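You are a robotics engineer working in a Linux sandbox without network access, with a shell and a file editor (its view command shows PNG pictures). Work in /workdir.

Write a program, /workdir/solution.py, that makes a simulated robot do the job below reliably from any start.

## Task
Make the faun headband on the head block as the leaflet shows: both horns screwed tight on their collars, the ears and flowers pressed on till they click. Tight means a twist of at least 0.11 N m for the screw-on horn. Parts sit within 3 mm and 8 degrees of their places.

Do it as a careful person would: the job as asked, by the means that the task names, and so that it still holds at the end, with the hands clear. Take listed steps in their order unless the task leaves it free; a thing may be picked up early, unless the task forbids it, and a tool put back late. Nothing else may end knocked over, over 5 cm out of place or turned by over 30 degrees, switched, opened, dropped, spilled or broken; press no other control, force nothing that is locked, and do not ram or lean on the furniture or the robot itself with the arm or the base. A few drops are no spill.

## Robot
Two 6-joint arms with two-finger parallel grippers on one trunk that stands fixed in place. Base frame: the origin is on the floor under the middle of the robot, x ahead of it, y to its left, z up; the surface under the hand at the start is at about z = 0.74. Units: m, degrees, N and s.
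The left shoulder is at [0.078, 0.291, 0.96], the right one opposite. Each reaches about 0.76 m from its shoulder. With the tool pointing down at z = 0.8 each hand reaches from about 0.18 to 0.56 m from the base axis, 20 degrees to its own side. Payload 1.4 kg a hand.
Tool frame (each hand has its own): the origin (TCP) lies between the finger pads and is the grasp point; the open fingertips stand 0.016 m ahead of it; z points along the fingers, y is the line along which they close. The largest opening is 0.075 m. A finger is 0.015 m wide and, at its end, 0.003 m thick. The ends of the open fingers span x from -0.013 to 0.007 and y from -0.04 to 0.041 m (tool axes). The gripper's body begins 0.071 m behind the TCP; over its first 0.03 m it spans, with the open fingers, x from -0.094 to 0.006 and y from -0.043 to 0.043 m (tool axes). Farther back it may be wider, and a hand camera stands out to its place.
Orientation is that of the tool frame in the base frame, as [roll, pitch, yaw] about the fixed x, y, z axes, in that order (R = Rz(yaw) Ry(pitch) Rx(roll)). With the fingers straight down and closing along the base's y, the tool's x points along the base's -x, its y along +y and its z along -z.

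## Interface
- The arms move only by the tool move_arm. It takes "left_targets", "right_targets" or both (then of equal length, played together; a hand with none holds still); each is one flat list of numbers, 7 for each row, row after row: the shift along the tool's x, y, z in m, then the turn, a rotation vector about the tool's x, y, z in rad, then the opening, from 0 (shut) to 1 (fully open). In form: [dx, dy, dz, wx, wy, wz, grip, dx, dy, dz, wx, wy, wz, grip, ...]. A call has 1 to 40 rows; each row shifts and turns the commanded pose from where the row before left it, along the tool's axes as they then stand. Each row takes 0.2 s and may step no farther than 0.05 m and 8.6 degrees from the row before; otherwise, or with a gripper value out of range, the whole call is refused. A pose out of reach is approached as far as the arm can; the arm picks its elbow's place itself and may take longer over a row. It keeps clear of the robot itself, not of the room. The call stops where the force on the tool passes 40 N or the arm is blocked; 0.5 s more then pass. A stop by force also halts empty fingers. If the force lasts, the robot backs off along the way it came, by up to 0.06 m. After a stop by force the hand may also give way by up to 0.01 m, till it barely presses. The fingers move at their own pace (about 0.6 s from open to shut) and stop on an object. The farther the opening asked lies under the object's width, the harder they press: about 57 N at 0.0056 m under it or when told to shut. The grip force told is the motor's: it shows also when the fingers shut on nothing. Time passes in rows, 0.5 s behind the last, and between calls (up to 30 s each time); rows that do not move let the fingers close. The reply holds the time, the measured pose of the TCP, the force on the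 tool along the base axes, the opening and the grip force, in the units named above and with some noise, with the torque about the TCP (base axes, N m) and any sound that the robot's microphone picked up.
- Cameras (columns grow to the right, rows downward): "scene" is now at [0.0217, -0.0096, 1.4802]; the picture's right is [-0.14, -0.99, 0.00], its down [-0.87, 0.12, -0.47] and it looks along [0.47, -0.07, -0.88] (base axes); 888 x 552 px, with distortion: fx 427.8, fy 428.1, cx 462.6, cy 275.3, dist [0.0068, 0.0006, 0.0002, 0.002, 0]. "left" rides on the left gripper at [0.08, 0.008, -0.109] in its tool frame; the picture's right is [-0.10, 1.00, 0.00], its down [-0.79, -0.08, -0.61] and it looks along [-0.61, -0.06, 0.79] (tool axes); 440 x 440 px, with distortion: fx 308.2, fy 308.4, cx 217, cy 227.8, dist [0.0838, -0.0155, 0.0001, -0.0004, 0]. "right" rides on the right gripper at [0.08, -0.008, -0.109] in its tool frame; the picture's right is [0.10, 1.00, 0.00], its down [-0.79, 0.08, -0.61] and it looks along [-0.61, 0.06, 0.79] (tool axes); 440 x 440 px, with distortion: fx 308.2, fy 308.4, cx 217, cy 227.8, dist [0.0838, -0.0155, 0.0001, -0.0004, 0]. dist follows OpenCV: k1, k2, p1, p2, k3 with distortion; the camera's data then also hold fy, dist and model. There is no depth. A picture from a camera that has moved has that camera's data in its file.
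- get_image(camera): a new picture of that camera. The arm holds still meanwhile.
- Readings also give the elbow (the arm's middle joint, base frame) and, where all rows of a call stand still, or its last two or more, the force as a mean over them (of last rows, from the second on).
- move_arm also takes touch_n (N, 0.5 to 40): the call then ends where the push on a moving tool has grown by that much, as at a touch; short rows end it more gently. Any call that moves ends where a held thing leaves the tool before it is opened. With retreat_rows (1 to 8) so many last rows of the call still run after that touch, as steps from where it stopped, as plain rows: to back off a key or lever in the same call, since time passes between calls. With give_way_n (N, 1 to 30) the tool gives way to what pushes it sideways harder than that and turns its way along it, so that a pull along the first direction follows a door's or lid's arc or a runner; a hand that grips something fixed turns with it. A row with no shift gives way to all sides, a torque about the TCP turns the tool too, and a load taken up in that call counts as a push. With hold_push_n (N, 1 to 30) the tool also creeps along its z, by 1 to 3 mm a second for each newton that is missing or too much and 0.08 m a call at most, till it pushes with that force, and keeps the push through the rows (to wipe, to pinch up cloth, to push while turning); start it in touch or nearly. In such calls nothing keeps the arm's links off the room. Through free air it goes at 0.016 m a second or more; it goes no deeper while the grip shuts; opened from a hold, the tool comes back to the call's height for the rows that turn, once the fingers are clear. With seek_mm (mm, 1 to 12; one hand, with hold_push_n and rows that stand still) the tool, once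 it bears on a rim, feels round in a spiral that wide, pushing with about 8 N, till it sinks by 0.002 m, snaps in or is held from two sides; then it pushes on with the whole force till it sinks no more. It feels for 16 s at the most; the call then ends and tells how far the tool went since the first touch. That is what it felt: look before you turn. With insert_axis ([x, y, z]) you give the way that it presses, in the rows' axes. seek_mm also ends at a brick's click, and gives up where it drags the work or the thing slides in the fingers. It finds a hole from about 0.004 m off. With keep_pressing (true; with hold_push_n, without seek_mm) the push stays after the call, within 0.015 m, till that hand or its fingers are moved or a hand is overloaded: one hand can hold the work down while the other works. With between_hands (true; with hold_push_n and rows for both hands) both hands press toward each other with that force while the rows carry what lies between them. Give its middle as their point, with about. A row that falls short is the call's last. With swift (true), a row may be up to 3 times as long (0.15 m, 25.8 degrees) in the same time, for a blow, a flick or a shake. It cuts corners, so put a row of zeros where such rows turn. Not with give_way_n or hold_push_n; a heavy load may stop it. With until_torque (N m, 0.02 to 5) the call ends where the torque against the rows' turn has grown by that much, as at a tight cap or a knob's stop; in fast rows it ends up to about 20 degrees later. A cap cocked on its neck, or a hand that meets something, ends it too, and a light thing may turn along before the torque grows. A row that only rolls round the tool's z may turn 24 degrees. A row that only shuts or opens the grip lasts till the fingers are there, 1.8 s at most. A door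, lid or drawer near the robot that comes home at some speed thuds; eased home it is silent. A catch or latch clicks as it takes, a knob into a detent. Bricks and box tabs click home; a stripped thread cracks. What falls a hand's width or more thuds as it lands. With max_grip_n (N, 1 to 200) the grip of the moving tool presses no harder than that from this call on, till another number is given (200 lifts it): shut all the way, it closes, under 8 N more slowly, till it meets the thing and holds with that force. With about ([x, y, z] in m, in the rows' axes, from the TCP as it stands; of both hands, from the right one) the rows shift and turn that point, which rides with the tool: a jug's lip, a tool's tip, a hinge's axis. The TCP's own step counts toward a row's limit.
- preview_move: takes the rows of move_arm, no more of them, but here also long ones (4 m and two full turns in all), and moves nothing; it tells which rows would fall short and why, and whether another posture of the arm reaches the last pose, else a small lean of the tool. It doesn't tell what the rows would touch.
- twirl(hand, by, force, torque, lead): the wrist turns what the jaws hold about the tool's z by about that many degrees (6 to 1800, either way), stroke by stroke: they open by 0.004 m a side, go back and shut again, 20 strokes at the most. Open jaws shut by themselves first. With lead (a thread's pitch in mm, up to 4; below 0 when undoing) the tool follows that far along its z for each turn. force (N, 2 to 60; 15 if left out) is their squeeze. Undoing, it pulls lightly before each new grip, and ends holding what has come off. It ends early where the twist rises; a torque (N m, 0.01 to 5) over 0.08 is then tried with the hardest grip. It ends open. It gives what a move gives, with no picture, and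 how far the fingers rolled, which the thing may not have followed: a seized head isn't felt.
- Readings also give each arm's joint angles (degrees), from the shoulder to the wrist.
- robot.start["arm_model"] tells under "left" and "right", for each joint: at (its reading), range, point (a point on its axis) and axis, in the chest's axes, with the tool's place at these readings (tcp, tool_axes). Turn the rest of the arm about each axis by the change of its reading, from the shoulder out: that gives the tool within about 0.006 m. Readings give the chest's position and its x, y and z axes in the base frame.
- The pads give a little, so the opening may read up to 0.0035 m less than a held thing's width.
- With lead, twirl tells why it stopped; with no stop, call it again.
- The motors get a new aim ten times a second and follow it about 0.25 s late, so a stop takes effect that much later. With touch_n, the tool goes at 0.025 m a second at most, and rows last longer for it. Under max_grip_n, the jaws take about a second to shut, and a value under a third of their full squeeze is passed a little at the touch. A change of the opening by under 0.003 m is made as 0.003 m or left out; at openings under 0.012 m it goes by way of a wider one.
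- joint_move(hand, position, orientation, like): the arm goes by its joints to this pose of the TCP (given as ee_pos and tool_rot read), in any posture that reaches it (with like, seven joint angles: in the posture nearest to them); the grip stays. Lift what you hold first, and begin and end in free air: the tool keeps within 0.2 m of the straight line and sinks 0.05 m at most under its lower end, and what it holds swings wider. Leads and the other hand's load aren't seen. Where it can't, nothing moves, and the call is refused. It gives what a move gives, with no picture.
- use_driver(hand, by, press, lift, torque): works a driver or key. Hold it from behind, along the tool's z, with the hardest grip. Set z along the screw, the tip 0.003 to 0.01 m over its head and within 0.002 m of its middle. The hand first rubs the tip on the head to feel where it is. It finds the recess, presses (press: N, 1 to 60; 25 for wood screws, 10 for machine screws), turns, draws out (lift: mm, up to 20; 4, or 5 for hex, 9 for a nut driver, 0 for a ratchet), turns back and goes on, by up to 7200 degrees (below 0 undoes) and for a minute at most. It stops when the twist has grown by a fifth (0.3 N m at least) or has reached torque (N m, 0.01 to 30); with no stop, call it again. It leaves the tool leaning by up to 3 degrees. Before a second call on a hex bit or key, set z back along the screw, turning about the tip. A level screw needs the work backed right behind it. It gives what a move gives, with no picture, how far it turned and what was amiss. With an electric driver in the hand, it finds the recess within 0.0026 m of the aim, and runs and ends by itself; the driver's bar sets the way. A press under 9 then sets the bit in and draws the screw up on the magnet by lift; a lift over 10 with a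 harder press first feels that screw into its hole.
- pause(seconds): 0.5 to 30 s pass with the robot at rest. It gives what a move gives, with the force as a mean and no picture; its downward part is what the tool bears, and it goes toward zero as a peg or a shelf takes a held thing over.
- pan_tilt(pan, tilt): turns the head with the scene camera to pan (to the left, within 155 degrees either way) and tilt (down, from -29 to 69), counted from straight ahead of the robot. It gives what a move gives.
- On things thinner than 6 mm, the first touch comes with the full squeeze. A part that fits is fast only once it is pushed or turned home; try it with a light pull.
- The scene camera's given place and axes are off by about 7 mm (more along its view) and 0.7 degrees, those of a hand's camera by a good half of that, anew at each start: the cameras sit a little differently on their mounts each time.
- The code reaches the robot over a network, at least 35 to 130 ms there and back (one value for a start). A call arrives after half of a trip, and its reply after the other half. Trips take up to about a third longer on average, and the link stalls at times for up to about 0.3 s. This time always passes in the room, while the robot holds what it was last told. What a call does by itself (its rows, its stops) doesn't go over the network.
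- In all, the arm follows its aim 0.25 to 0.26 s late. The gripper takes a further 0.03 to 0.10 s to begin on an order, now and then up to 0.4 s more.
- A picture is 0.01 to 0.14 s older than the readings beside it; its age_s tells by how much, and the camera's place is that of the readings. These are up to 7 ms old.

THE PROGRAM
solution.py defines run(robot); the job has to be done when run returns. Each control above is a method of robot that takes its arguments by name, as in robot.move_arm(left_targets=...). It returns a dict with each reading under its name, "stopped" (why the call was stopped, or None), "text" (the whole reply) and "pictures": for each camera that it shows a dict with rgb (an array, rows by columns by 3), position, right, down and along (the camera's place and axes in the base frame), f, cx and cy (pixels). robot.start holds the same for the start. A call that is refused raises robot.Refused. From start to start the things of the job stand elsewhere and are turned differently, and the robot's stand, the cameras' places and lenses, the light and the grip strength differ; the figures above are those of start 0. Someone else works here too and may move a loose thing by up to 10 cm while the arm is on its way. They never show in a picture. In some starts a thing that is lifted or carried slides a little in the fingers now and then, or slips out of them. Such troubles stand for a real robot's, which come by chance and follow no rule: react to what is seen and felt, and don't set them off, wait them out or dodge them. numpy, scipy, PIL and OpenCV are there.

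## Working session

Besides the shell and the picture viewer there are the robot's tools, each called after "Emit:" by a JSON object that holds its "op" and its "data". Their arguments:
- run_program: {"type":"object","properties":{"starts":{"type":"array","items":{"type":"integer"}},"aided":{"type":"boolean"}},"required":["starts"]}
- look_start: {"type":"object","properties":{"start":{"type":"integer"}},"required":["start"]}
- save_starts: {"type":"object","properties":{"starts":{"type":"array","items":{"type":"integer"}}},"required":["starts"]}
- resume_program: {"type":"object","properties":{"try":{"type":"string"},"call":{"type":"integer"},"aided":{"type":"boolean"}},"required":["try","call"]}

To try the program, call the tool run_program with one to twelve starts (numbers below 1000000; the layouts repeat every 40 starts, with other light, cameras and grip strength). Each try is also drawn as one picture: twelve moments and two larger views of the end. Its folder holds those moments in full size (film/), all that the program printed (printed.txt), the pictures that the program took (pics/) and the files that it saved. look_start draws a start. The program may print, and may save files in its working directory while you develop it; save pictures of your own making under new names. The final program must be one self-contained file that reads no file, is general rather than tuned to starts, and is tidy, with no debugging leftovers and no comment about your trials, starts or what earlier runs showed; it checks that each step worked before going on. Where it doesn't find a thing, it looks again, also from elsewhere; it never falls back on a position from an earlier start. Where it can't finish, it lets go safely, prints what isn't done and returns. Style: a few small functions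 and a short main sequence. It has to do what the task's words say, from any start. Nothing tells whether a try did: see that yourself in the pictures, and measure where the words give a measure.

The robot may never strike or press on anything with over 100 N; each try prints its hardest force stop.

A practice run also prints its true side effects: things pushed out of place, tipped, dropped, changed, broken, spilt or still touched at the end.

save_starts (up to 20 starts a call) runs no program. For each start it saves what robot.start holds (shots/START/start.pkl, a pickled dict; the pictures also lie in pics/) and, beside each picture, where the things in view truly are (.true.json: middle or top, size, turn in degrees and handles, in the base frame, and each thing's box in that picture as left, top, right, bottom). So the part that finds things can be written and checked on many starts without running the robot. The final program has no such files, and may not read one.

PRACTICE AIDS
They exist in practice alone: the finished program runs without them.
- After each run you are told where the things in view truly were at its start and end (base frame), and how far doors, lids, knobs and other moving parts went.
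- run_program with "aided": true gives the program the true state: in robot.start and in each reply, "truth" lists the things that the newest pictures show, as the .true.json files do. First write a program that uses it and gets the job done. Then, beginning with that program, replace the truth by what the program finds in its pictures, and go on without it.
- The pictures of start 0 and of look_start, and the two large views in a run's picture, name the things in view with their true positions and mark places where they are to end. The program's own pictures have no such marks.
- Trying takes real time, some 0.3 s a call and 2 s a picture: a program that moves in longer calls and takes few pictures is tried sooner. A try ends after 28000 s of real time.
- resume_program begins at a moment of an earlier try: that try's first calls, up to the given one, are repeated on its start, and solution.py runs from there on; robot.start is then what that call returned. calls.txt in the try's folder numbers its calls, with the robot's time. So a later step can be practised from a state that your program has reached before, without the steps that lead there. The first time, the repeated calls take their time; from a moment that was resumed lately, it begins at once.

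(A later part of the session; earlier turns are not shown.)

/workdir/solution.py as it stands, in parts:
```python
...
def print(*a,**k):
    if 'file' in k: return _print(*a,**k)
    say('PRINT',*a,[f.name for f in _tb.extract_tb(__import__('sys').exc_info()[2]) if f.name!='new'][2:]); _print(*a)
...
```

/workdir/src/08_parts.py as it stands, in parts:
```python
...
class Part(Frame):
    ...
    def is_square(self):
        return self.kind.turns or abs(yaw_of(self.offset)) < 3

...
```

```bash
cd /workdir && sed -i 's/abs(yaw_of(self.offset)) < 3$/abs(yaw_of(self.offset)) < 3.5/' src/08_parts.py && cat src/08_parts.py src/04_models.py; cat src/*.py > /tmp/s.py; python -m pyflakes /tmp/s.py 2>&1 | head; grep -n "#" /tmp/s.py | grep -v "# ---" | cut -c1-170; awk 'length>140' /tmp/s.py | wc -l
```

```text
# ---------------------------------------------------------------- the parts and how they may be held

LIFT, BACK, SPARE, SHOVE = 25, 30, 11, 40
NEVER = np.inf
Grasps = namedtuple('Grasps', 'tools widths risks fitting')


def pinches(at, closings, width, risk=0.0, fitting=0.0):
    """Tool poses in a part's frame that pinch it at a point, coming from all sides, with the cost of using them."""
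    found = []
    for y in unit(closings):
        z = unit(np.cross(y, np.cross(y, Z if abs(y[2]) < 0.99 else X)))
        for degrees in range(0, 360, 15):
            T = pose(np.c_[np.cross(y, z), y, z], at) @ turn(Y, degrees) @ shift(-PAD)
            found.append((T, width, risk, fitting))
    return found


def touches(at, bearings):
    """For each yaw, tilt and roll, the tool pose that rests the lowest corner of the shut fingertips on a point."""
    yaw, tilt, roll = np.transpose(list(bearings))
    tools = downward(yaw, tilt, roll)
    corners = apply(tools, box((-4.9, -2.4, 12.6), (7.1, 2.4, 12.6)))
    low = corners[..., 2:] < corners[..., 2:].min(1, keepdims=True) + 0.5
    tools[:, :3, 3] = at - (corners * low).sum(1) / low.sum(1)
    return Grasps(tools, 0 * tilt, tilt / 10, 0 * tilt)


def opened(widths, spare):
    """The openings with which the fingers come; for a touch they stay shut."""
    return widths + spare * (widths > 0)


def all_round(step):
    return spin(2, np.radians(range(0, 360, step)))[..., 0]


class Kind:
    """What parts of one sort share. `downs` are the directions that may face the table, the usual ones first."""

    def __init__(self, shape, downs, grasps, turns=False, squeeze=30, steady=1, proud=0.0, top=None):
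        self.shape, self.downs, self.steady, self.blunders = shape, unit(downs), steady, []
        self.turns, self.squeeze, self.proud, self.top = turns, squeeze, proud, top
        self.grasps = self.unhindered(grasps)

    def unhindered(self, grasps):
        """The grasps in whose way the part itself does not stand."""
        grasps, tree = Grasps(*map(np.array, zip(*grasps))), cKDTree(self.shape.skin)
        for back, spare, least in ((0, 3, -1), (15, SPARE, 1.5), (BACK, SPARE, 1.5)):
            balls = apply(grasps.tools, hand_balls(opened(grasps.widths, spare)) - back * Z)
            free = (tree.query(balls, distance_upper_bound=50)[0] - HAND_BALLS[:, 3]).min(1) > least
            grasps = Grasps(*(column[free] for column in grasps))
        return grasps

    @cached_property
    def askew(self):
        """Slanted and shallow grasps, for a part that lies awkwardly."""
        skews = [(shift(PAD - back * Z) @ from_twist([*np.radians([x, 0, z]), 0, 0, 0]) @ shift(-PAD), x, (z / 10) ** 2 + back / 2)
                 for x, z in lattice((26, 39), 13) for back in (0, 3.5) if np.hypot(x, z) < 40]
        return self.unhindered((tool @ skew, width, risk + more + (slant * width / 130) ** 2, 0)
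                               for tool, width, risk, _ in zip(*self.grasps) for skew, slant, more in skews)

    @cached_property
    def crowding(self):
        """For each two grasps, the cost of two hands using them at once."""
        balls, radii = np.float32(apply(self.grasps.tools, hand_balls(self.grasps.widths + SPARE / 2))), np.float32(HAND_BALLS[:, 3])
        pads, palms = apply(self.grasps.tools, PAD), apply(self.grasps.tools, PALM)
        opposed = np.tril((distances(pads, pads) > 8) & (distances(palms, palms) > 160))
        gaps, squares = np.zeros((len(balls), len(balls))), (balls ** 2).sum(-1)
        for k, own in enumerate(balls):
            facing = np.flatnonzero(opposed[k])
            far = np.sqrt((squares[facing, :, None] + squares[k] - 2 * balls[facing] @ own.T).clip(0))
            gaps[k, facing] = gaps[facing, k] = ((far - radii).min(2) - radii).min(1)
        return np.where(gaps > 2, 16 / gaps.clip(2), NEVER)

    def resembles(self, other):
        return self.top == other.top if self.top else self is other

    def blunders_near(self, T):
        """How often a closer look has shown no such part at this place."""
        return sum(np.linalg.norm(apply(T, self.shape.centre) - at) < 15 for at in self.blunders)

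    def lying(self, down, at, step=15):
        """Poses in which the part rests with its middle over a point of a surface."""
        T = pose(Rotation.align_vectors([-Z], [down])[0].as_matrix()) @ shift(-self.shape.centre)
        T = shift(-Z * apply(T, self.shape.points)[:, 2].min()) @ T
        yaws = [0] if self.turns and abs(down[2]) > 0.99 else range(0, 360, step)
        return [shift(at) @ turn(Z, yaw) @ T for yaw in yaws]


def tilted(*degrees):
    return [(np.sin(a), 0, -np.cos(a)) for a in np.radians(degrees)]


def band_kind():
    grasps = [g for at in (STUD, STUD * MIRROR) for g in pinches(at + 10 * Z, all_round(20), 6)]
    return Kind(BAND, tilted(0, 90, -68), grasps, squeeze=57)


def horn_kind():
    waist = all_round(30) @ spin(1, np.radians(22)).T
    grasps = pinches(14 * Z, all_round(15), 32) + pinches((6.5, 0, 40), waist, 25, 3, NEVER)
    return Kind(HORN, [-Z, *(all_round(45) + 0.18 * Z)], grasps, proud=THREAD)


def ear_kind(side):
    middle, across = apply(LEAF, 25 * Z) * (1, side, 1), LEAF[:3, 1] * (1, side, 1)
    grasps = pinches(11 * Z, [X, -X], 17) + pinches(middle, [X, -X], 11, 1, 4)
    for high in (0, 2 * X, -2 * X, 4 * X, -4 * X):
        risk = np.linalg.norm(high) ** 2 / 5
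        grasps += pinches(high + middle, [across, -across], 37, risk, 4)
        grasps += pinches(high + 11 * Z - side * 1.5 * Y, [Z, -Z], 22, risk / 2, NEVER)
    return Kind(ear_shape(side), [(x, 0.12 * side, 0) for x in (-1, 1)], grasps, steady=2, proud=2, top=22.1)


def flower_kind(colour, bloom, heart=None):
    top = bloom[-1][1]
    grasps = pinches(19 * Z, all_round(15), 27) + pinches(4 * Z, all_round(30), 13, 1, NEVER) + pinches(top / 2 * Z, [Z, -Z], top, 6, NEVER)
    return Kind(flower_shape(bloom, colour, heart), tilted(0, 63, 90, 137, 180), grasps, turns=True, steady=3, proud=2, top=top)


class Part(Frame):
    """A part, and its seat in the frame of what it is fitted to.

    `stem` is the height of the pin that it goes on, `found` tells how surely it has been made out,
    `down` is the side that it was found lying on, and `tried` lists tool poses that are better not used again.
    """

    def __init__(self, host, noun, kind, seat, stem):
        super().__init__(host.belief, None, np.eye(4), spread(0, 0), kind.shape)
        self.host, self.noun, self.kind, self.seat, self.stem = host, noun, kind, shift(seat), stem
        self.found, self.down, self.pinched, self.tried, self.presses, self.done = 0, -Z, np.zeros(3), [], 0, False

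    @property
    def name(self):
        return ('', 'left ', 'right ')[int(np.sign(self.seat[1, 3]))] + self.noun

    @property
    def offset(self):
        return inverse(self.host.pose @ self.seat) @ self.pose

    @property
    def on_pin(self):
        axis, at = self.offset[:3, 2:].T
        return np.linalg.norm(at[:2]) < 2.5 and at[2] < (self.stem + self.kind.proud) / 2 and angle(axis, Z) < 8

    @property
    def is_square(self):
        return self.kind.turns or abs(yaw_of(self.offset)) < 3.5

    def overlaps(self, shape, T):
        mine, its = apply(self.pose, [self.shape.centre, *self.shape.centres]), apply(T, [shape.centre, *shape.centres])
        return distances(mine, its).min() < 11

    def go_with(self, arm, tool):
        """Notes that a hand has shut on the part with this grasp."""
        self.ride_on(arm)
        self.pinched = apply(tool, PAD)
        self.state = shift(-Y * apply(self.state, self.pinched)) @ self.state
        self.loosen(3, 1)

    def slide(self, times=1):
        """Allows for the part having slid in the fingers. The pinched point stays midway between them, and near the pads."""
        self.loosen(times * np.array([3, 5, 3]), times * np.array([2, 0.5, 2]), self.pinched)
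        for k, play in enumerate((7, 0, 7)):
            along, miss = self.state[k, :3], (PAD - apply(self.state, self.pinched))[k]
            if abs(miss) >= play:
                slope = np.r_[np.cross(self.pinched, along), along] @ self.slope_from(self.parent)
                self.belief.measure(slope, miss, 1 + play / 2)


def kit(head):
    """The parts in the order of the leaflet."""
    rim = [g for risk, z in enumerate((7.5, 9, 10.5)) for g in pinches(z * Z, all_round(15), 40, risk ** 2)]
    collar, horn = Kind(COLLAR, tilted(0, 22), rim, turns=True), horn_kind()
    pink, daisy = flower_kind('pink', ROSE), flower_kind('white', DAISY, 'gold')
    band, steps = Part(head, 'headband', band_kind(), REST * Z, 30), []
    for noun, kinds, seat, stem in [('collar', [collar] * 2, STUD, 19.5), ('horn', [horn] * 2, STUD + COLLAR_THICK * Z, 9.4),
                                    ('ear', [ear_kind(1), ear_kind(-1)], EAR_PEG, 11),
                                    ('pink rose', [pink] * 2, VINE[2], 8.2), ('daisy', [daisy] * 2, VINE[1], 8.2)]:
        steps += [(noun, kinds[0], seat, stem), (noun, kinds[1], seat * MIRROR, stem)]
    steps += [('sunflower', flower_kind('yellow', DAISY, 'root'), CROWN, 8.2),
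              ('red rose', flower_kind('red', ROSE), VINE[0], 8.2)]
    return [band] + [Part(band, *step) for step in steps]


# ---------------------------------------------------------------- what the things look like

# Mean and scatter of brightness, redness and yellowness, in logarithms. 'none' only hides what lies behind it.
COLOURS = {
    'board': ((5.00, 0.04, 0.33), (0.35, 0.030, 0.08)),
    'peg': ((4.47, 0.12, 0.47), (0.39, 0.029, 0.08)),
    'head': ((4.66, 0.11, 0.46), (0.37, 0.025, 0.08)),
    'dark': ((3.90, 0.01, 0.04), (0.45, 0.040, 0.10)),
    'hand': ((3.70, 0.02, 0.03), (0.50, 0.090, 0.14)),
    'steel': ((4.60, 0.00, 0.12), (0.50, 0.050, 0.10)),
    'brown': ((3.90, 0.18, 0.23), (0.44, 0.043, 0.08)),
    'green': ((3.90, -0.27, 0.50), (0.55, 0.120, 0.13)),
    'moss': ((4.30, -0.44, 0.67), (0.45, 0.080, 0.10)),
    'root': ((3.98, 0.14, 0.26), (0.42, 0.049, 0.12)),
    'horn': ((4.28, 0.06, 0.51), (0.44, 0.030, 0.13)),
    'tip': ((4.52, 0.02, 0.62), (0.45, 0.033, 0.13)),
    'ear': ((4.57, 0.18, 0.48), (0.31, 0.020, 0.05)),
    'lining': ((4.85, 0.19, 0.20), (0.40, 0.040, 0.07)),
    'gold': ((4.75, -0.07, 0.88), (0.38, 0.075, 0.27)),
    'yellow': ((4.50, -0.20, 1.17), (0.38, 0.090, 0.23)),
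    'white': ((5.25, 0.01, 0.12), (0.32, 0.025, 0.07)),
    'red': ((3.50, 1.00, 0.10), (0.45, 0.260, 0.10)),
    'pink': ((4.14, 0.59, -0.08), (0.45, 0.120, 0.09)),
}
NUMBER = {colour: k + 1 for k, colour in enumerate(COLOURS)}
TABLE, BOARD_HALF, BOARD_THICK = 740.0, np.array([135.0, 420.0]), 9.0
REST, COLLAR_THICK, THREAD = 39.4, 9.7, 7.0
STUD, EAR_PEG, CROWN = np.array([0, 41.1, 113.4]), np.array([0, 86.0, 65.3]), np.array([0, 0, 117.7])
VINE = np.array([(-47.1, 0, 111.6), (-44.1, 34.1, 105.6), (-35.1, 66.1, 88.6)])
MIRROR = np.array([1, -1, 1])


def both_sides(pieces):
    return pieces + [(colour, points * MIRROR) for colour, points in pieces]


def post(at, radius, height):
    return lathe([(radius, 0), (radius, height - 1), (radius - 0.8, height)], at, sides=10)


def head_shape():
    dome = [(np.cos(a), 85.3 + 65.2 * np.sin(a) ** 1.04) for a in np.radians(np.linspace(0, 87, 12))]
    cheek = np.array([(x, y, z) for x, z in ((12, 38.4), (21.5, 38.4), (17.7, 65), (22, 65)) for y in (60, 78)])
    rest = [('dark', cheek), ('dark', cheek * (-1, 1, 1)), ('dark', box((-21.5, 62, 32), (21.5, 78.7, 38.4)))]
    return Shape([('head', lathe([(1, 30.5), *dome], sides=40) * (76, 66, 1)), ('dark', lathe([(40, 12), (40, 31)])),
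                  ('dark', lathe([(81.7, 0), (81.7, 11), (78.5, 12.7)], sides=48)), *both_sides(rest)], 4)


def pegs_shape():
    side = [post((-85.4, 335, 0), 4.3, 9), box((-97, 377.5, 0), (-74, 381.7, 17.5)),
            *[post((-90, y, 0), 2, 4) for y in (140, 200, 260)]]
    pegs = [*side, *[points * MIRROR for points in side],
            *[box((x - 4.3, y - 11.5, 0), (x + 4.3, y + 11.5, 18.5)) for x in (57, 93) for y in (187.3, 323.3)],
            *[post((75, y, 0), 2.7, 7) for y in (-160, -245)], *[post((-20, y, 0), 3, 5) for y in (-150, -220)]]
    return Shape([('peg', points) for points in pegs], 3)


def band_shape():
    bow = [(70 * np.cos(a), 45.3 + 69.6 * np.sin(a), np.cos(a), np.sin(a)) for a in np.radians(range(0, 91, 10))]
    cuts = [[(x, y - d * ny, z - d * nz) for x in (-13, 13) for d in (0, 3.3)] for y, z, ny, nz in [(70, 0, 1, 0), *bow]]
    boss = lathe([(11.4, 0), (11.4, -14.3)], sides=24)
    boss[24:, 2] -= 0.8 * boss[24:, 1]
    twig = [*(VINE - 9.9 * Z), (-23.9, 72.1, 67.9), (-11.5, 71.2, 58.2)]
    leaf = np.array([(0, -2.7, 0), (0, 2.7, 0), (13.6, -3, 0), (13.6, 3, 0), (17.6, 0, 0), (13.6, 0, 2), (13.6, 0, -2)])
    side = [('brown', np.vstack(pair)) for pair in zip(cuts, cuts[1:])]
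    side += [('brown', boss + STUD), ('steel', post(STUD, 3, 18.8)),
             ('brown', box((-8.8, 66, 60.3), (8.8, 95, 65.3))), ('steel', post(EAR_PEG, 3.3, 11))]
    side += [('green', rod(a, b, 2.5)) for a, b in zip(twig, twig[1:])]
    side += [('green', apply(turn(Z, 180 - yaw), leaf) + VINE[k] - 7 * Z)
             for k, yaw in ((0, 38), (1, -18), (1, 58), (2, 2), (2, 78))]
    knots = [*VINE, *(VINE[1:] * MIRROR)]
    return Shape([*both_sides(side), ('green', lathe([(5.1, -4), (5.1, 0)], CROWN)),
                  *[('green', lathe([(5.5, -10), (5.5, 0)], at)) for at in knots],
                  *[('steel', post(at, 1.5, 8.2)) for at in [*knots, CROWN]]])


def horn_shape():
    middle = np.c_[(0, 0, 1, 3.5, 7.3, 12.7, 19.6, 26.8), np.zeros(8), np.linspace(0, 74, 8)]
    along = [Z, *unit(np.gradient(middle, axis=0))[1:]]
    rings = [apply(pose(np.c_[np.cross(Y, z), Y, z], at), lathe([(r, 0)]))
             for at, z, r in zip(middle, along, (17.1, 16.3, 14.9, 13, 10.6, 7.6, 4.5, 1.1))]
    colours = ['root'] * 2 + ['horn'] * 2 + ['tip'] * 3
    return Shape([(colour, np.vstack(rings[k:k + 2])) for k, colour in enumerate(colours)], blends=True)


def ear_shape(side):
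    widths = (3.4, 8.2, 13.2, 16.8, 18.5, 17.6, 14.6, 10.2, 5.8, 1)
    leaf = lathe(zip(widths, (0, 4, 10, 18, 27, 36, 45, 54, 61, 67.1)), sides=16) * (0.3, 1, 1)
    lining = (leaf - 32 * Z) * (0.6, 0.72, 0.75) + (-2.7, 0, 32)
    return Shape([('ear', lathe([(8.5, 0), (8.5, 18), (5, 22.1)])), ('ear', apply(LEAF, leaf) * (1, side, 1)),
                  ('lining', apply(LEAF, lining) * (1, side, 1))], blends=True)


def flower_shape(bloom, colour, heart=None):
    pieces = [('green', lathe([(6.2, 0), (6.7, 7.5)])), ('green', lathe([(6.7, 7.5), bloom[0]])), (colour, lathe(bloom))]
    return Shape(pieces + [(heart, lathe([(3.8, -1), (3.8, 0.1)], bloom[-1][1] * Z))] * bool(heart))


# Along a finger: tool z, its far edge in tool x, and its inner and outer face.
FINGER = np.array([(-74, -92, 1.2, 26), (-58, -92, 1.2, 25), (-44, -57.4, 0.9, 19.5), (-29, -37.8, 0.6, 13.3),
                   (-14, -27.5, 0.3, 7.1), (12.6, -4.9, -0.3, 2.45)])


@lru_cache(maxsize=40)
def hand_shape(opening):
    cuts = [[(x, y + opening / 2, z) for x in (far, 7.1) for y in faces] for z, far, *faces in FINGER]
    finger = [('hand' if k else 'none', np.vstack(cuts[k:k + 2])) for k in range(5)]
    return Shape([*both_sides(finger), ('none', box((-94, -45, -92), (9, 45, -58))),
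                  ('none', lathe([(32, -200), (32, -92)], (-44, 0, 0))), ('none', box((64, -24, -136), (104, 24, -112)))], 4)


LEAF = shift((1, 6.6, 16.2)) @ turn(Z, 0.9) @ turn(X, -62.3)
ROSE, DAISY = [(9.5, 11.5), (12.2, 14.6), (13.5, 21), (8.2, 23.9)], [(9.9, 12.3), (11.8, 14), (12.4, 20.8), (5.9, 22.8)]
HEAD, PEGS, BAND, HORN = head_shape(), pegs_shape(), band_shape(), horn_shape()
BOARD = Shape([*PEGS.pieces, *[('board', box((x, y, -BOARD_THICK), (x + 134.5, y + 140, 0)))
                               for x in (-134.5, 0) for y in range(-420, 420, 140)]], 5)
COLLAR = Shape([('moss', lathe([(18.1, 0), (20.1, 2.8), (19.6, 6.5), (14, COLLAR_THICK)], sides=32))])
STAND = Shape([('none', box((-100, -440, 795), (161, 440, 865)))], 200)
NEIGHBOURS = Shape([('none', box((40, -900, 0), (400, -495, 125)))], 200)
LEAFLET = Shape([('white', box((0, -210, 0), (3, 210, 299)))], 8)
LINKS = [Shape([('none', lathe([(45, -35), (45, length + 35)], sides=10))], 15) for length in (UPPER_ARM, FOREARM, 85, 60)]
python3.13: No module named pyflakes
244:# Mean and scatter of brightness, redness and yellowness, in logarithms. 'none' only hides what lies behind it.
340:# Along a finger: tool z, its far edge in tool x, and its inner and outer face.
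456:# Bits of edge. The rows tell how far each moves along its normal for a twist of the thing.
768:# How far a joint lags its command: friction, friction under load, sag under load, local friction, local rest.
771:# How far a joint may be off its reading: constant, two waves, flex under load, two kinds of play, local rest.
1
```

```bash
cd /workdir && for d in runs/03[489]_start*; do echo -n "$(basename $d): "; grep -o "TEXT.*'heard[^']*'" $d/log.txt | sed "s/.*'heard/heard/" | sort | uniq -c | tr '\n' ' '; echo; done; awk 'length>140' /tmp/s.py; cat src/*.py > solution.py; python -c "
import solution; print('ok')"; rm -rf src_040; cp -r src src_040; wc solution.py
```

```text
034_start36:       8 heard: snap' 
034_start37:       8 heard: snap' 
034_start38:       8 heard: snap' 
034_start39:       8 heard: snap' 
034_start40:       8 heard: snap' 
034_start41:       8 heard: snap' 
034_start42:       8 heard: snap' 
034_start43:       8 heard: snap' 
034_start44:       8 heard: snap' 
034_start45:       8 heard: snap' 
034_start46:       8 heard: snap' 
034_start65:       8 heard: snap' 
038_start208:       8 heard: snap' 
038_start47:       8 heard: snap' 
038_start49:       8 heard: snap' 
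038_start50:       8 heard: snap' 
038_start51:       8 heard: snap' 
038_start52:       8 heard: snap' 
038_start53:       8 heard: snap' 
038_start54:       8 heard: snap' 
038_start55:       8 heard: snap' 
038_start56:       7 heard: snap' 
038_start57:       8 heard: snap' 
038_start58:       8 heard: snap' 
039_start125:       8 heard: snap' 
039_start136:       5 heard: snap' 
039_start248:       8 heard: snap' 
039_start59:       8 heard: snap' 
039_start60:       8 heard: snap' 
039_start61:       8 heard: snap' 
039_start62:       8 heard: snap' 
039_start63:       8 heard: snap' 
039_start84:       8 heard: snap' 
039_start85:       8 heard: snap' 
039_start96:       8 heard: snap' 
039_start98:       8 heard: snap' 
                offsets = outline.normals @ slides[self.match(thing.shape, [thing.pose], shifts, self.covered(others, thing.centre)).argmax()]
ok
  2171  13559 112771 solution.py
```

Emit:
{"op": "run_program", "data": {"starts": [64,66,67,68,69,70,71,72,73,74,75,76], "aided": false}}

```text
start 64: the program ran to its end; ended at 2387 s after 1004 calls; force stops 0; side effects: none; picture: runs/040_start64/film.png
truly, at the start (base frame, m): vine headband middle [0.517, 0.238, 0.815], turned 167.0 degrees; moss collar middle [0.381, -0.469, 0.745], turned 32.0 degrees; moss collar middle [0.61, -0.089, 0.754], turned 71.0 degrees; screw-on horn middle [0.524, -0.225, 0.761], turned 32.0 degrees; left faun ear middle [0.443, 0.384, 0.754], turned -24.0 degrees; screw-on horn middle [0.549, -0.372, 0.761], turned -159.0 degrees; right faun ear middle [0.361, -0.067, 0.754], turned 71.0 degrees; red rose middle [0.33, 0.097, 0.752], turned -53.0 degrees; white daisy middle [0.522, 0.354, 0.761], turned -113.0 degrees; white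 daisy middle [0.447, 0.132, 0.761], turned 161.0 degrees; pink rose middle [0.37, 0.36, 0.761], turned -134.0 degrees; pink rose middle [0.473, -0.356, 0.761], turned -140.0 degrees; yellow sunflower middle [0.332, 0.183, 0.754], turned -80.0 degrees; dial thermometer middle [0.588, -0.555, 0.801], turned -90.0 degrees; filling funnel middle [0.588, -0.65, 0.808], turned -90.0 degrees
truly, at the end (base frame, m): vine headband middle [0.461, -0.025, 0.855], turned -90.0 degrees; moss collar middle [0.481, -0.067, 0.907], turned 135.0 degrees; moss collar middle [0.481, 0.015, 0.907], turned 93.0 degrees; screw-on horn middle [0.486, 0.016, 0.949], turned -90.0 degrees; left faun ear middle [0.481, 0.089, 0.88], turned -90.0 degrees; screw-on horn middle [0.486, -0.066, 0.949], turned -89.0 degrees; right faun ear middle [0.482, -0.14, 0.88], turned -88.0 degrees; red rose middle [0.434, -0.025, 0.913], turned -26.0 degrees; white daisy middle [0.437, 0.009, 0.907], turned -153.0 degrees; white daisy middle [0.437, -0.059, 0.907], turned 132.0 degrees; pink rose middle [0.446, 0.041, 0.89], turned -159.0 degrees; pink rose middle [0.446, -0.091, 0.89], turned -125.0 degrees; yellow sunflower middle [0.481, -0.025, 0.919], turned 131.0 degrees; dial thermometer middle [0.588, -0.555, 0.801], turned -90.0 degrees; filling funnel middle [0.588, -0.65, 0.808], turned -90.0 degrees
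The faun headband is made.

start 66: the program ran to its end; ended at 3668 s after 1734 calls; force stops 0; side effects: none; picture: runs/040_start66/film.png
truly, at the start (base frame, m): vine headband middle [0.487, 0.432, 0.815], turned -51.0 degrees; moss collar middle [0.296, -0.257, 0.754], turned -53.0 degrees; moss collar middle [0.495, -0.151, 0.754], turned -98.0 degrees; screw-on horn middle [0.596, 0.024, 0.752], turned 100.0 degrees; left faun ear middle [0.278, 0.284, 0.749], turned 49.0 degrees; screw-on horn middle [0.524, -0.223, 0.761], turned 170.0 degrees; right faun ear middle [0.383, -0.236, 0.754], turned -102.0 degrees; red rose middle [0.301, 0.017, 0.761], turned -13.0 degrees; white daisy middle [0.507, 0.243, 0.761], turned 92.0 degrees; white daisy middle [0.345, 0.224, 0.761], turned -78.0 degrees; pink rose middle [0.316, 0.133, 0.761], turned 25.0 degrees; pink rose middle [0.432, -0.045, 0.761], turned -171.0 degrees; yellow sunflower middle [0.286, 0.426, 0.752], turned -65.0 degrees; dial thermometer middle [0.538, -0.455, 0.801], turned -90.0 degrees; filling funnel middle [0.538, -0.55, 0.808], turned -90.0 degrees; head block middle [0.43, 0.075, 0.824], turned -90.0 degrees
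truly, at the end (base frame, m): vine headband middle [0.411, 0.074, 0.855], turned -90.0 degrees; moss collar middle [0.431, 0.034, 0.907], turned 51.0 degrees; moss collar middle [0.43, 0.115, 0.907], turned -37.0 degrees; screw-on horn middle [0.436, 0.115, 0.949], turned -92.0 degrees; left faun ear middle [0.43, 0.189, 0.88], turned -90.0 degrees; screw-on horn middle [0.436, 0.033, 0.949], turned -89.0 degrees; right faun ear middle [0.431, -0.04, 0.88], turned -89.0 degrees; red rose middle [0.384, 0.074, 0.913], turned -27.0 degrees; white daisy middle [0.387, 0.108, 0.907], turned 106.0 degrees; white daisy middle [0.387, 0.04, 0.907], turned -44.0 degrees; pink rose middle [0.396, 0.14, 0.89], turned 50.0 degrees; pink rose middle [0.396, 0.008, 0.89], turned 32.0 degrees; yellow sunflower middle [0.431, 0.074, 0.919], turned -166.0 degrees; dial thermometer middle [0.538, -0.455, 0.801], turned -90.0 degrees; filling funnel middle [0.538, -0.55, 0.808], turned -90.0 degrees; brown pellet cup middle [0.535, -0.67, 0.779], turned -90.0 degrees
left ear: it does not go onto its pin
left ear: it does not go onto its pin
left ear: it does not go onto its pin
left ear: it does not go onto its pin
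The faun headband is made.

start 67: the program ran to its end; ended at 2762 s after 1181 calls; force stops 0; side effects: none; picture: runs/040_start67/film.png
truly, at the start (base frame, m): vine headband middle [0.532, 0.215, 0.815], turned 126.0 degrees; moss collar middle [0.464, -0.48, 0.754], turned -4.0 degrees; moss collar middle [0.429, -0.209, 0.754], turned 116.0 degrees; screw-on horn middle [0.442, -0.333, 0.761], turned 160.0 degrees; left faun ear middle [0.354, 0.367, 0.75], turned -124.0 degrees; screw-on horn middle [0.496, -0.239, 0.761], turned -85.0 degrees; right faun ear middle [0.566, -0.33, 0.756], turned 83.0 degrees; red rose middle [0.348, -0.517, 0.752], turned 4.0 degrees; white daisy middle [0.527, 0.04, 0.761], turned -119.0 degrees; white daisy middle [0.595, 0.034, 0.761], turned 93.0 degrees; pink rose middle [0.367, -0.09, 0.761], turned 59.0 degrees; pink rose middle [0.599, -0.395, 0.761], turned 37.0 degrees; yellow sunflower middle [0.393, 0.089, 0.761], turned -90.0 degrees; head block middle [0.48, -0.075, 0.824], turned -90.0 degrees; headband board middle [0.48, -0.075, 0.754], turned -90.0 degrees; dial thermometer middle [0.588, -0.605, 0.801], turned -90.0 degrees
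truly, at the end (base frame, m): vine headband middle [0.461, -0.075, 0.855], turned -91.0 degrees; moss collar middle [0.48, -0.116, 0.907], turned 85.0 degrees; moss collar middle [0.481, -0.035, 0.907], turned -20.0 degrees; screw-on horn middle [0.486, -0.116, 0.949], turned -90.0 degrees; left faun ear middle [0.483, 0.04, 0.88], turned -92.0 degrees; screw-on horn middle [0.486, -0.034, 0.949], turned -92.0 degrees; right faun ear middle [0.482, -0.19, 0.88], turned -87.0 degrees; red rose middle [0.434, -0.075, 0.913], turned 44.0 degrees; white daisy middle [0.437, -0.041, 0.907], turned -8.0 degrees; white daisy middle [0.436, -0.109, 0.907], turned 119.0 degrees; pink rose middle [0.447, -0.009, 0.89], turned -32.0 degrees; pink rose middle [0.445, -0.141, 0.89], turned 91.0 degrees; yellow sunflower middle [0.481, -0.075, 0.919], turned -165.0 degrees; dial thermometer middle [0.588, -0.605, 0.801], turned -90.0 degrees; filling funnel middle [0.588, -0.7, 0.808], turned -90.0 degrees
The faun headband is made.

start 68: the program ran to its end; ended at 2559 s after 1114 calls; force stops 0; side effects: none; picture: runs/040_start68/film.png
truly, at the start (base frame, m): vine headband middle [0.569, 0.283, 0.815], turned 95.0 degrees; moss collar middle [0.353, -0.07, 0.754], turned 65.0 degrees; moss collar middle [0.455, -0.444, 0.754], turned 113.0 degrees; screw-on horn middle [0.611, 0.082, 0.762], turned 92.0 degrees; left faun ear middle [0.415, 0.378, 0.754], turned -22.0 degrees; screw-on horn middle [0.425, -0.292, 0.761], turned -48.0 degrees; right faun ear middle [0.459, -0.39, 0.754], turned -10.0 degrees; red rose middle [0.385, -0.356, 0.762], turned 92.0 degrees; white daisy middle [0.385, 0.124, 0.761], turned -3.0 degrees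; pink rose middle [0.474, -0.299, 0.761], turned -110.0 degrees; yellow sunflower middle [0.481, 0.146, 0.761], turned 66.0 degrees; head block middle [0.48, -0.025, 0.824], turned -90.0 degrees; headband board middle [0.48, -0.025, 0.754], turned -90.0 degrees
truly, at the end (base frame, m): vine headband middle [0.461, -0.025, 0.855], turned -90.0 degrees; moss collar middle [0.481, 0.015, 0.907], turned -7.0 degrees; moss collar middle [0.48, -0.066, 0.907], turned 97.0 degrees; screw-on horn middle [0.486, 0.016, 0.949], turned -89.0 degrees; left faun ear middle [0.483, 0.089, 0.88], turned -94.0 degrees; screw-on horn middle [0.486, -0.066, 0.949], turned -91.0 degrees; right faun ear middle [0.481, -0.14, 0.88], turned -89.0 degrees; red rose middle [0.434, -0.025, 0.913], turned -120.0 degrees; white daisy middle [0.437, 0.009, 0.907], turned -61.0 degrees; white daisy middle [0.437, -0.059, 0.907], turned -25.0 degrees; pink rose middle [0.446, 0.041, 0.89], turned -16.0 degrees; pink rose middle [0.446, -0.091, 0.89], turned -9.0 degrees; yellow sunflower middle [0.481, -0.025, 0.919], turned 134.0 degrees; dial thermometer middle [0.588, -0.555, 0.801], turned -90.0 degrees; filling funnel middle [0.588, -0.65, 0.808], turned -90.0 degrees
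left pink rose: it is not where it was
left pink rose: it is not where it was
The faun headband is made.

start 69: the program ran to its end; ended at 2478 s after 1077 calls; force stops 0; side effects: none; picture: runs/040_start69/film.png
truly, at the start (base frame, m): vine headband middle [0.523, 0.391, 0.815], turned 109.0 degrees; moss collar middle [0.517, -0.283, 0.754], turned -83.0 degrees; moss collar middle [0.348, -0.234, 0.754], turned -90.0 degrees; screw-on horn middle [0.473, -0.048, 0.761], turned 3.0 degrees; left faun ear middle [0.409, 0.429, 0.754], turned -125.0 degrees; screw-on horn middle [0.403, -0.317, 0.761], turned -109.0 degrees; right faun ear middle [0.328, -0.331, 0.754], turned 37.0 degrees; red rose middle [0.282, 0.016, 0.752], turned 135.0 degrees; white daisy middle [0.392, 0.228, 0.761], turned -107.0 degrees; white daisy middle [0.287, -0.059, 0.752], turned -171.0 degrees; pink rose middle [0.545, 0.102, 0.761], turned -133.0 degrees; pink rose middle [0.442, -0.11, 0.761], turned -88.0 degrees; yellow sunflower middle [0.496, 0.206, 0.761], turned -81.0 degrees; head block middle [0.43, 0.075, 0.824], turned -90.0 degrees; headband board middle [0.43, 0.075, 0.754], turned -90.0 degrees
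truly, at the end (base frame, m): vine headband middle [0.411, 0.076, 0.855], turned -91.0 degrees; moss collar middle [0.429, 0.035, 0.907], turned -80.0 degrees; moss collar middle [0.43, 0.116, 0.907], turned -60.0 degrees; screw-on horn middle [0.436, 0.116, 0.949], turned -94.0 degrees; left faun ear middle [0.432, 0.19, 0.88], turned -91.0 degrees; screw-on horn middle [0.435, 0.034, 0.949], turned -91.0 degrees; right faun ear middle [0.428, -0.039, 0.88], turned -92.0 degrees; red rose middle [0.383, 0.076, 0.913], turned 141.0 degrees; white daisy middle [0.387, 0.11, 0.907], turned -93.0 degrees; white daisy middle [0.386, 0.042, 0.907], turned -122.0 degrees; pink rose middle [0.396, 0.142, 0.89], turned -104.0 degrees; pink rose middle [0.394, 0.01, 0.89], turned -120.0 degrees; yellow sunflower middle [0.43, 0.075, 0.919], turned -15.0 degrees; dial thermometer middle [0.538, -0.455, 0.801], turned -90.0 degrees; filling funnel middle [0.538, -0.55, 0.808], turned -90.0 degrees; brown pellet cup middle [0.535, -0.67, 0.779], turned -90.0 degrees
The faun headband is made.

start 70: the program ran to its end; ended at 2579 s after 1098 calls; force stops 0; side effects: none; picture: runs/040_start70/film.png
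truly, at the start (base frame, m): vine headband middle [0.412, 0.278, 0.815], turned 94.0 degrees; moss collar middle [0.25, -0.248, 0.754], turned -180.0 degrees; screw-on horn middle [0.354, -0.239, 0.761], turned 70.0 degrees; left faun ear middle [0.3, 0.496, 0.753], turned -165.0 degrees; screw-on horn middle [0.398, -0.122, 0.761], turned -12.0 degrees; right faun ear middle [0.379, -0.318, 0.754], turned -11.0 degrees; red rose middle [0.444, -0.243, 0.761], turned 1.0 degrees; white daisy middle [0.422, 0.419, 0.761], turned -20.0 degrees; white daisy middle [0.232, -0.033, 0.751], turned 60.0 degrees; pink rose middle [0.252, 0.022, 0.761], turned 175.0 degrees; pink rose middle [0.32, -0.083, 0.761], turned 64.0 degrees; yellow sunflower middle [0.331, 0.218, 0.761], turned 27.0 degrees; head block middle [0.38, 0.075, 0.824], turned -90.0 degrees; headband board middle [0.38, 0.075, 0.754], turned -90.0 degrees; headband leaflet middle [0.672, 0.16, 0.873], turned -80.0 degrees
truly, at the end (base frame, m): vine headband middle [0.361, 0.075, 0.855], turned -91.0 degrees; moss collar middle [0.38, 0.033, 0.907], turned -139.0 degrees; moss collar middle [0.381, 0.115, 0.907], turned -122.0 degrees; screw-on horn middle [0.386, 0.034, 0.949], turned -88.0 degrees; left faun ear middle [0.382, 0.189, 0.88], turned -90.0 degrees; screw-on horn middle [0.387, 0.116, 0.949], turned -89.0 degrees; right faun ear middle [0.38, -0.04, 0.88], turned -90.0 degrees; red rose middle [0.334, 0.075, 0.913], turned 120.0 degrees; white daisy middle [0.337, 0.109, 0.907], turned 38.0 degrees; white daisy middle [0.337, 0.041, 0.907], turned -120.0 degrees; pink rose middle [0.347, 0.141, 0.89], turned 180.0 degrees; pink rose middle [0.345, 0.009, 0.89], turned 19.0 degrees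; yellow sunflower middle [0.381, 0.075, 0.919], turned 96.0 degrees; dial thermometer middle [0.488, -0.455, 0.801], turned -90.0 degrees; filling funnel middle [0.488, -0.55, 0.808], turned -90.0 degrees; brown pellet cup middle [0.485, -0.67, 0.779], turned -90.0 degrees
The faun headband is made.

start 71: the program ran to its end; ended at 2736 s after 1213 calls; force stops 0; side effects: none; picture: runs/040_start71/film.png
truly, at the start (base frame, m): vine headband middle [0.638, 0.327, 0.811], turned -178.0 degrees; moss collar middle [0.486, -0.169, 0.754], turned -80.0 degrees; moss collar middle [0.381, -0.006, 0.75], turned -86.0 degrees; screw-on horn middle [0.525, -0.291, 0.761], turned -177.0 degrees; left faun ear middle [0.405, 0.431, 0.753], turned 35.0 degrees; screw-on horn middle [0.656, -0.225, 0.761], turned -54.0 degrees; right faun ear middle [0.571, -0.371, 0.754], turned -30.0 degrees; red rose middle [0.416, -0.189, 0.761], turned 126.0 degrees; white daisy middle [0.461, 0.324, 0.761], turned 35.0 degrees; white daisy middle [0.412, 0.126, 0.761], turned 178.0 degrees; pink rose middle [0.637, 0.16, 0.761], turned -99.0 degrees; pink rose middle [0.396, 0.06, 0.761], turned -11.0 degrees; yellow sunflower middle [0.683, 0.207, 0.753], turned 88.0 degrees; dial thermometer middle [0.638, -0.505, 0.801], turned -90.0 degrees; filling funnel middle [0.638, -0.6, 0.808], turned -90.0 degrees
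truly, at the end (base frame, m): vine headband middle [0.511, 0.025, 0.855], turned -91.0 degrees; moss collar middle [0.53, -0.015, 0.907], turned -25.0 degrees; moss collar middle [0.531, 0.066, 0.907], turned 108.0 degrees; screw-on horn middle [0.535, -0.016, 0.949], turned -92.0 degrees; left faun ear middle [0.533, 0.14, 0.88], turned -91.0 degrees; screw-on horn middle [0.537, 0.066, 0.949], turned -91.0 degrees; right faun ear middle [0.529, -0.09, 0.88], turned -91.0 degrees; red rose middle [0.484, 0.026, 0.913], turned 108.0 degrees; white daisy middle [0.488, 0.06, 0.907], turned 116.0 degrees; white daisy middle [0.486, -0.008, 0.907], turned 88.0 degrees; pink rose middle [0.497, 0.092, 0.89], turned -115.0 degrees; pink rose middle [0.495, -0.04, 0.89], turned 32.0 degrees; yellow sunflower middle [0.531, 0.025, 0.919], turned 138.0 degrees; dial thermometer middle [0.638, -0.505, 0.801], turned -90.0 degrees
The faun headband is made.

start 72: the program ran to its end; ended at 3175 s after 1283 calls; force stops 0; side effects: none; picture: runs/040_start72/film.png
truly, at the start (base frame, m): vine headband middle [0.435, 0.098, 0.815], turned -174.0 degrees; moss collar middle [0.285, -0.134, 0.75], turned -172.0 degrees; moss collar middle [0.384, -0.366, 0.754], turned -123.0 degrees; screw-on horn middle [0.424, -0.226, 0.761], turned -164.0 degrees; left faun ear middle [0.368, 0.26, 0.754], turned 25.0 degrees; screw-on horn middle [0.471, -0.405, 0.761], turned 19.0 degrees; right faun ear middle [0.277, -0.349, 0.747], turned 124.0 degrees; red rose middle [0.573, -0.183, 0.752], turned 32.0 degrees; white daisy middle [0.41, 0.309, 0.761], turned -60.0 degrees; white daisy middle [0.597, -0.09, 0.756], turned 101.0 degrees; pink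 rose middle [0.285, 0.291, 0.752], turned 130.0 degrees; pink rose middle [0.401, -0.478, 0.761], turned 155.0 degrees; yellow sunflower middle [0.416, 0.181, 0.761], turned 61.0 degrees; head block middle [0.43, -0.075, 0.824], turned -90.0 degrees; headband board middle [0.43, -0.075, 0.754], turned -90.0 degrees
truly, at the end (base frame, m): vine headband middle [0.411, -0.075, 0.855], turned -90.0 degrees; moss collar middle [0.431, -0.035, 0.907], turned 168.0 degrees; moss collar middle [0.431, -0.116, 0.907], turned 125.0 degrees; screw-on horn middle [0.436, -0.034, 0.949], turned -92.0 degrees; left faun ear middle [0.432, 0.04, 0.88], turned -91.0 degrees; screw-on horn middle [0.436, -0.116, 0.949], turned -89.0 degrees; right faun ear middle [0.431, -0.19, 0.88], turned -89.0 degrees; red rose middle [0.573, -0.183, 0.752], turned 32.0 degrees; white daisy middle [0.387, -0.041, 0.907], turned -1.0 degrees; white daisy middle [0.601, -0.09, 0.752], turned 101.0 degrees; pink rose middle [0.396, -0.009, 0.89], turned 54.0 degrees; pink rose middle [0.396, -0.141, 0.89], turned -52.0 degrees; yellow sunflower middle [0.416, 0.181, 0.761], turned 61.0 degrees; dial thermometer middle [0.538, -0.605, 0.801], turned -90.0 degrees; filling funnel middle [0.538, -0.7, 0.808], turned -90.0 degrees
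right ear: the left arm was stopped in row 7 (left hand): the held thing left the tool; the commanded pose is now the measured one
right daisy: it is not where it was
right daisy: it is nowhere to be seen
right daisy: it is not where it was
right daisy: it is not where it was
right daisy: it is not where it was
right daisy: it is not where it was
right daisy: it is not where it was
right daisy: it is not where it was
right daisy: it is not where it was
right daisy: it is nowhere to be seen
right daisy: it is not where it was
right daisy: it is not where it was
right daisy: it is not where it was
right daisy: it is not where it was
right daisy: it is not where it was
right daisy: it is not where it was
Not finished: the right daisy could not be fitted. Still to fit: right daisy, sunflower, red rose

start 73: the program ran to its end; ended at 2493 s after 1091 calls; force stops 0; side effects: none; picture: runs/040_start73/film.png
truly, at the start (base frame, m): vine headband middle [0.438, 0.372, 0.815], turned 148.0 degrees; moss collar middle [0.351, -0.02, 0.754], turned 130.0 degrees; moss collar middle [0.625, -0.273, 0.751], turned 162.0 degrees; screw-on horn middle [0.378, -0.368, 0.761], turned -70.0 degrees; left faun ear middle [0.601, 0.021, 0.754], turned 127.0 degrees; screw-on horn middle [0.49, -0.288, 0.761], turned 29.0 degrees; right faun ear middle [0.332, -0.155, 0.751], turned 73.0 degrees; red rose middle [0.611, -0.339, 0.761], turned -24.0 degrees; white daisy middle [0.608, 0.181, 0.761], turned 170.0 degrees; white daisy middle [0.444, -0.14, 0.761], turned -19.0 degrees; pink rose middle [0.472, 0.1, 0.761], turned -43.0 degrees; pink rose middle [0.442, -0.443, 0.761], turned 153.0 degrees; yellow sunflower middle [0.429, 0.206,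 0.761], turned 50.0 degrees; dial thermometer middle [0.588, -0.555, 0.801], turned -90.0 degrees; head block middle [0.48, -0.025, 0.824], turned -90.0 degrees; filling funnel middle [0.588, -0.65, 0.808], turned -90.0 degrees
truly, at the end (base frame, m): vine headband middle [0.461, -0.024, 0.855], turned -90.0 degrees; moss collar middle [0.481, 0.016, 0.907], turned 119.0 degrees; moss collar middle [0.48, -0.065, 0.907], turned -147.0 degrees; screw-on horn middle [0.486, -0.065, 0.949], turned -88.0 degrees; left faun ear middle [0.482, 0.09, 0.88], turned -91.0 degrees; screw-on horn middle [0.486, 0.017, 0.949], turned -92.0 degrees; right faun ear middle [0.481, -0.139, 0.88], turned -89.0 degrees; red rose middle [0.434, -0.024, 0.913], turned 50.0 degrees; white daisy middle [0.437, 0.01, 0.907], turned -135.0 degrees; white daisy middle [0.437, -0.058, 0.907], turned -138.0 degrees; pink rose middle [0.446, 0.042, 0.89], turned -43.0 degrees; pink rose middle [0.446, -0.09, 0.89], turned -179.0 degrees; yellow sunflower middle [0.481, -0.024, 0.919], turned -5.0 degrees; dial thermometer middle [0.588, -0.555, 0.801], turned -90.0 degrees; filling funnel middle [0.588, -0.65, 0.808], turned -90.0 degrees
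left pink rose: it is not where it was
The faun headband is made.

start 74: the program ran to its end; ended at 2494 s after 1068 calls; force stops 0; side effects: none; picture: runs/040_start74/film.png
truly, at the start (base frame, m): vine headband middle [0.548, 0.35, 0.815], turned -104.0 degrees; moss collar middle [0.337, 0.18, 0.751], turned 161.0 degrees; moss collar middle [0.477, 0.012, 0.754], turned 180.0 degrees; screw-on horn middle [0.304, -0.239, 0.752], turned -121.0 degrees; left faun ear middle [0.526, 0.478, 0.754], turned 173.0 degrees; screw-on horn middle [0.345, -0.014, 0.761], turned 107.0 degrees; right faun ear middle [0.499, -0.114, 0.754], turned -98.0 degrees; red rose middle [0.454, -0.064, 0.761], turned -96.0 degrees; white daisy middle [0.332, 0.272, 0.751], turned 27.0 degrees; white daisy middle [0.349, -0.318, 0.752], turned -176.0 degrees; pink rose middle [0.332, 0.354, 0.752], turned -133.0 degrees; pink rose middle [0.526, -0.205, 0.761], turned 52.0 degrees; yellow sunflower middle [0.333, 0.479, 0.752], turned 124.0 degrees; head block middle [0.48, 0.125, 0.824], turned -90.0 degrees; headband board middle [0.48, 0.125, 0.754], turned -90.0 degrees
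truly, at the end (base frame, m): vine headband middle [0.461, 0.125, 0.855], turned -90.0 degrees; moss collar middle [0.481, 0.165, 0.907], turned -89.0 degrees; moss collar middle [0.481, 0.084, 0.907], turned 44.0 degrees; screw-on horn middle [0.486, 0.084, 0.949], turned -91.0 degrees; left faun ear middle [0.48, 0.239, 0.88], turned -90.0 degrees; screw-on horn middle [0.486, 0.166, 0.949], turned -90.0 degrees; right faun ear middle [0.481, 0.01, 0.88], turned -90.0 degrees; red rose middle [0.434, 0.125, 0.913], turned -91.0 degrees; white daisy middle [0.437, 0.159, 0.907], turned -87.0 degrees; white daisy middle [0.437, 0.091, 0.907], turned 125.0 degrees; pink rose middle [0.445, 0.191, 0.89], turned 96.0 degrees; pink rose middle [0.446, 0.059, 0.89], turned 52.0 degrees; yellow sunflower middle [0.481, 0.125, 0.919], turned 154.0 degrees; filling funnel middle [0.588, -0.5, 0.808], turned -90.0 degrees; dial thermometer middle [0.588, -0.405, 0.801], turned -90.0 degrees; brown pellet cup middle [0.585, -0.62, 0.779], turned -90.0 degrees
The faun headband is made.

start 75: the program ran to its end; ended at 2766 s after 1201 calls; force stops 0; side effects: none; picture: runs/040_start75/film.png
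truly, at the start (base frame, m): vine headband middle [0.508, 0.26, 0.815], turned 97.0 degrees; moss collar middle [0.357, -0.018, 0.754], turned 78.0 degrees; moss collar middle [0.454, -0.399, 0.752], turned 36.0 degrees; screw-on horn middle [0.451, -0.256, 0.761], turned -45.0 degrees; left faun ear middle [0.436, 0.47, 0.75], turned -153.0 degrees; screw-on horn middle [0.504, -0.137, 0.761], turned -166.0 degrees; right faun ear middle [0.362, -0.356, 0.754], turned 112.0 degrees; red rose middle [0.336, 0.111, 0.752], turned 42.0 degrees; white daisy middle [0.603, 0.222, 0.761], turned 11.0 degrees; white daisy middle [0.482, -0.33, 0.761], turned 52.0 degrees; pink rose middle [0.501, 0.405, 0.761], turned -83.0 degrees; pink rose middle [0.539, -0.235, 0.761], turned -44.0 degrees; yellow sunflower middle [0.406, 0.188, 0.761], turned -146.0 degrees; head block middle [0.48, 0.025, 0.824], turned -90.0 degrees; headband board middle [0.48, 0.025, 0.754], turned -90.0 degrees
truly, at the end (base frame, m): vine headband middle [0.461, 0.025, 0.855], turned -90.0 degrees; moss collar middle [0.481, 0.066, 0.907], turned 119.0 degrees; moss collar middle [0.481, -0.015, 0.907], turned 167.0 degrees; screw-on horn middle [0.486, -0.016, 0.949], turned -92.0 degrees; left faun ear middle [0.482, 0.14, 0.88], turned -91.0 degrees; screw-on horn middle [0.486, 0.066, 0.949], turned -92.0 degrees; right faun ear middle [0.481, -0.089, 0.88], turned -89.0 degrees; red rose middle [0.434, 0.025, 0.913], turned 22.0 degrees; white daisy middle [0.437, 0.059, 0.907], turned 30.0 degrees; white daisy middle [0.437, -0.009, 0.907], turned 0.0 degrees; pink rose middle [0.446, 0.091, 0.89], turned -128.0 degrees; pink rose middle [0.446, -0.041, 0.89], turned -20.0 degrees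; yellow sunflower middle [0.481, 0.025, 0.919], turned 151.0 degrees; dial thermometer middle [0.588, -0.505, 0.801], turned -90.0 degrees; filling funnel middle [0.588, -0.6, 0.808], turned -90.0 degrees
The faun headband is made.

start 76: the program ran to its end; ended at 2421 s after 1041 calls; force stops 0; side effects: none; picture: runs/040_start76/film.png
truly, at the start (base frame, m): vine headband middle [0.59, 0.34, 0.815], turned -98.0 degrees; moss collar middle [0.458, -0.267, 0.754], turned 128.0 degrees; moss collar middle [0.347, 0.015, 0.754], turned 98.0 degrees; screw-on horn middle [0.318, -0.278, 0.752], turned -163.0 degrees; left faun ear middle [0.37, 0.122, 0.754], turned 80.0 degrees; screw-on horn middle [0.546, -0.287, 0.761], turned -172.0 degrees; right faun ear middle [0.406, -0.342, 0.754], turned 4.0 degrees; red rose middle [0.453, -0.188, 0.761], turned -125.0 degrees; white daisy middle [0.393, 0.374, 0.761], turned -93.0 degrees; white daisy middle [0.537, 0.208, 0.761], turned -141.0 degrees; pink rose middle [0.448, 0.31, 0.761], turned -105.0 degrees; pink rose middle [0.451, -0.051, 0.761], turned -94.0 degrees; yellow sunflower middle [0.498, 0.276, 0.761], turned 115.0 degrees; head block middle [0.48, 0.075, 0.824], turned -90.0 degrees; headband board middle [0.48, 0.075, 0.754], turned -90.0 degrees
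truly, at the end (base frame, m): vine headband middle [0.461, 0.075, 0.855], turned -90.0 degrees; moss collar middle [0.48, 0.033, 0.907], turned 122.0 degrees; moss collar middle [0.481, 0.115, 0.907], turned 123.0 degrees; screw-on horn middle [0.486, 0.116, 0.949], turned -85.0 degrees; left faun ear middle [0.48, 0.189, 0.88], turned -90.0 degrees; screw-on horn middle [0.486, 0.034, 0.949], turned -91.0 degrees; right faun ear middle [0.481, -0.04, 0.88], turned -90.0 degrees; red rose middle [0.434, 0.075, 0.913], turned -18.0 degrees; white daisy middle [0.437, 0.109, 0.907], turned -47.0 degrees; white daisy middle [0.437, 0.041, 0.907], turned -20.0 degrees; pink rose middle [0.445, 0.141, 0.89], turned -120.0 degrees; pink rose middle [0.446, 0.009, 0.89], turned -104.0 degrees; yellow sunflower middle [0.481, 0.075, 0.919], turned 156.0 degrees; filling funnel middle [0.588, -0.55, 0.808], turned -90.0 degrees; dial thermometer middle [0.588, -0.455, 0.801], turned -90.0 degrees
right horn: the right arm was stopped in row 6 (right hand): the held thing left the tool; the commanded pose is now the measured one
The faun headband is made.
```

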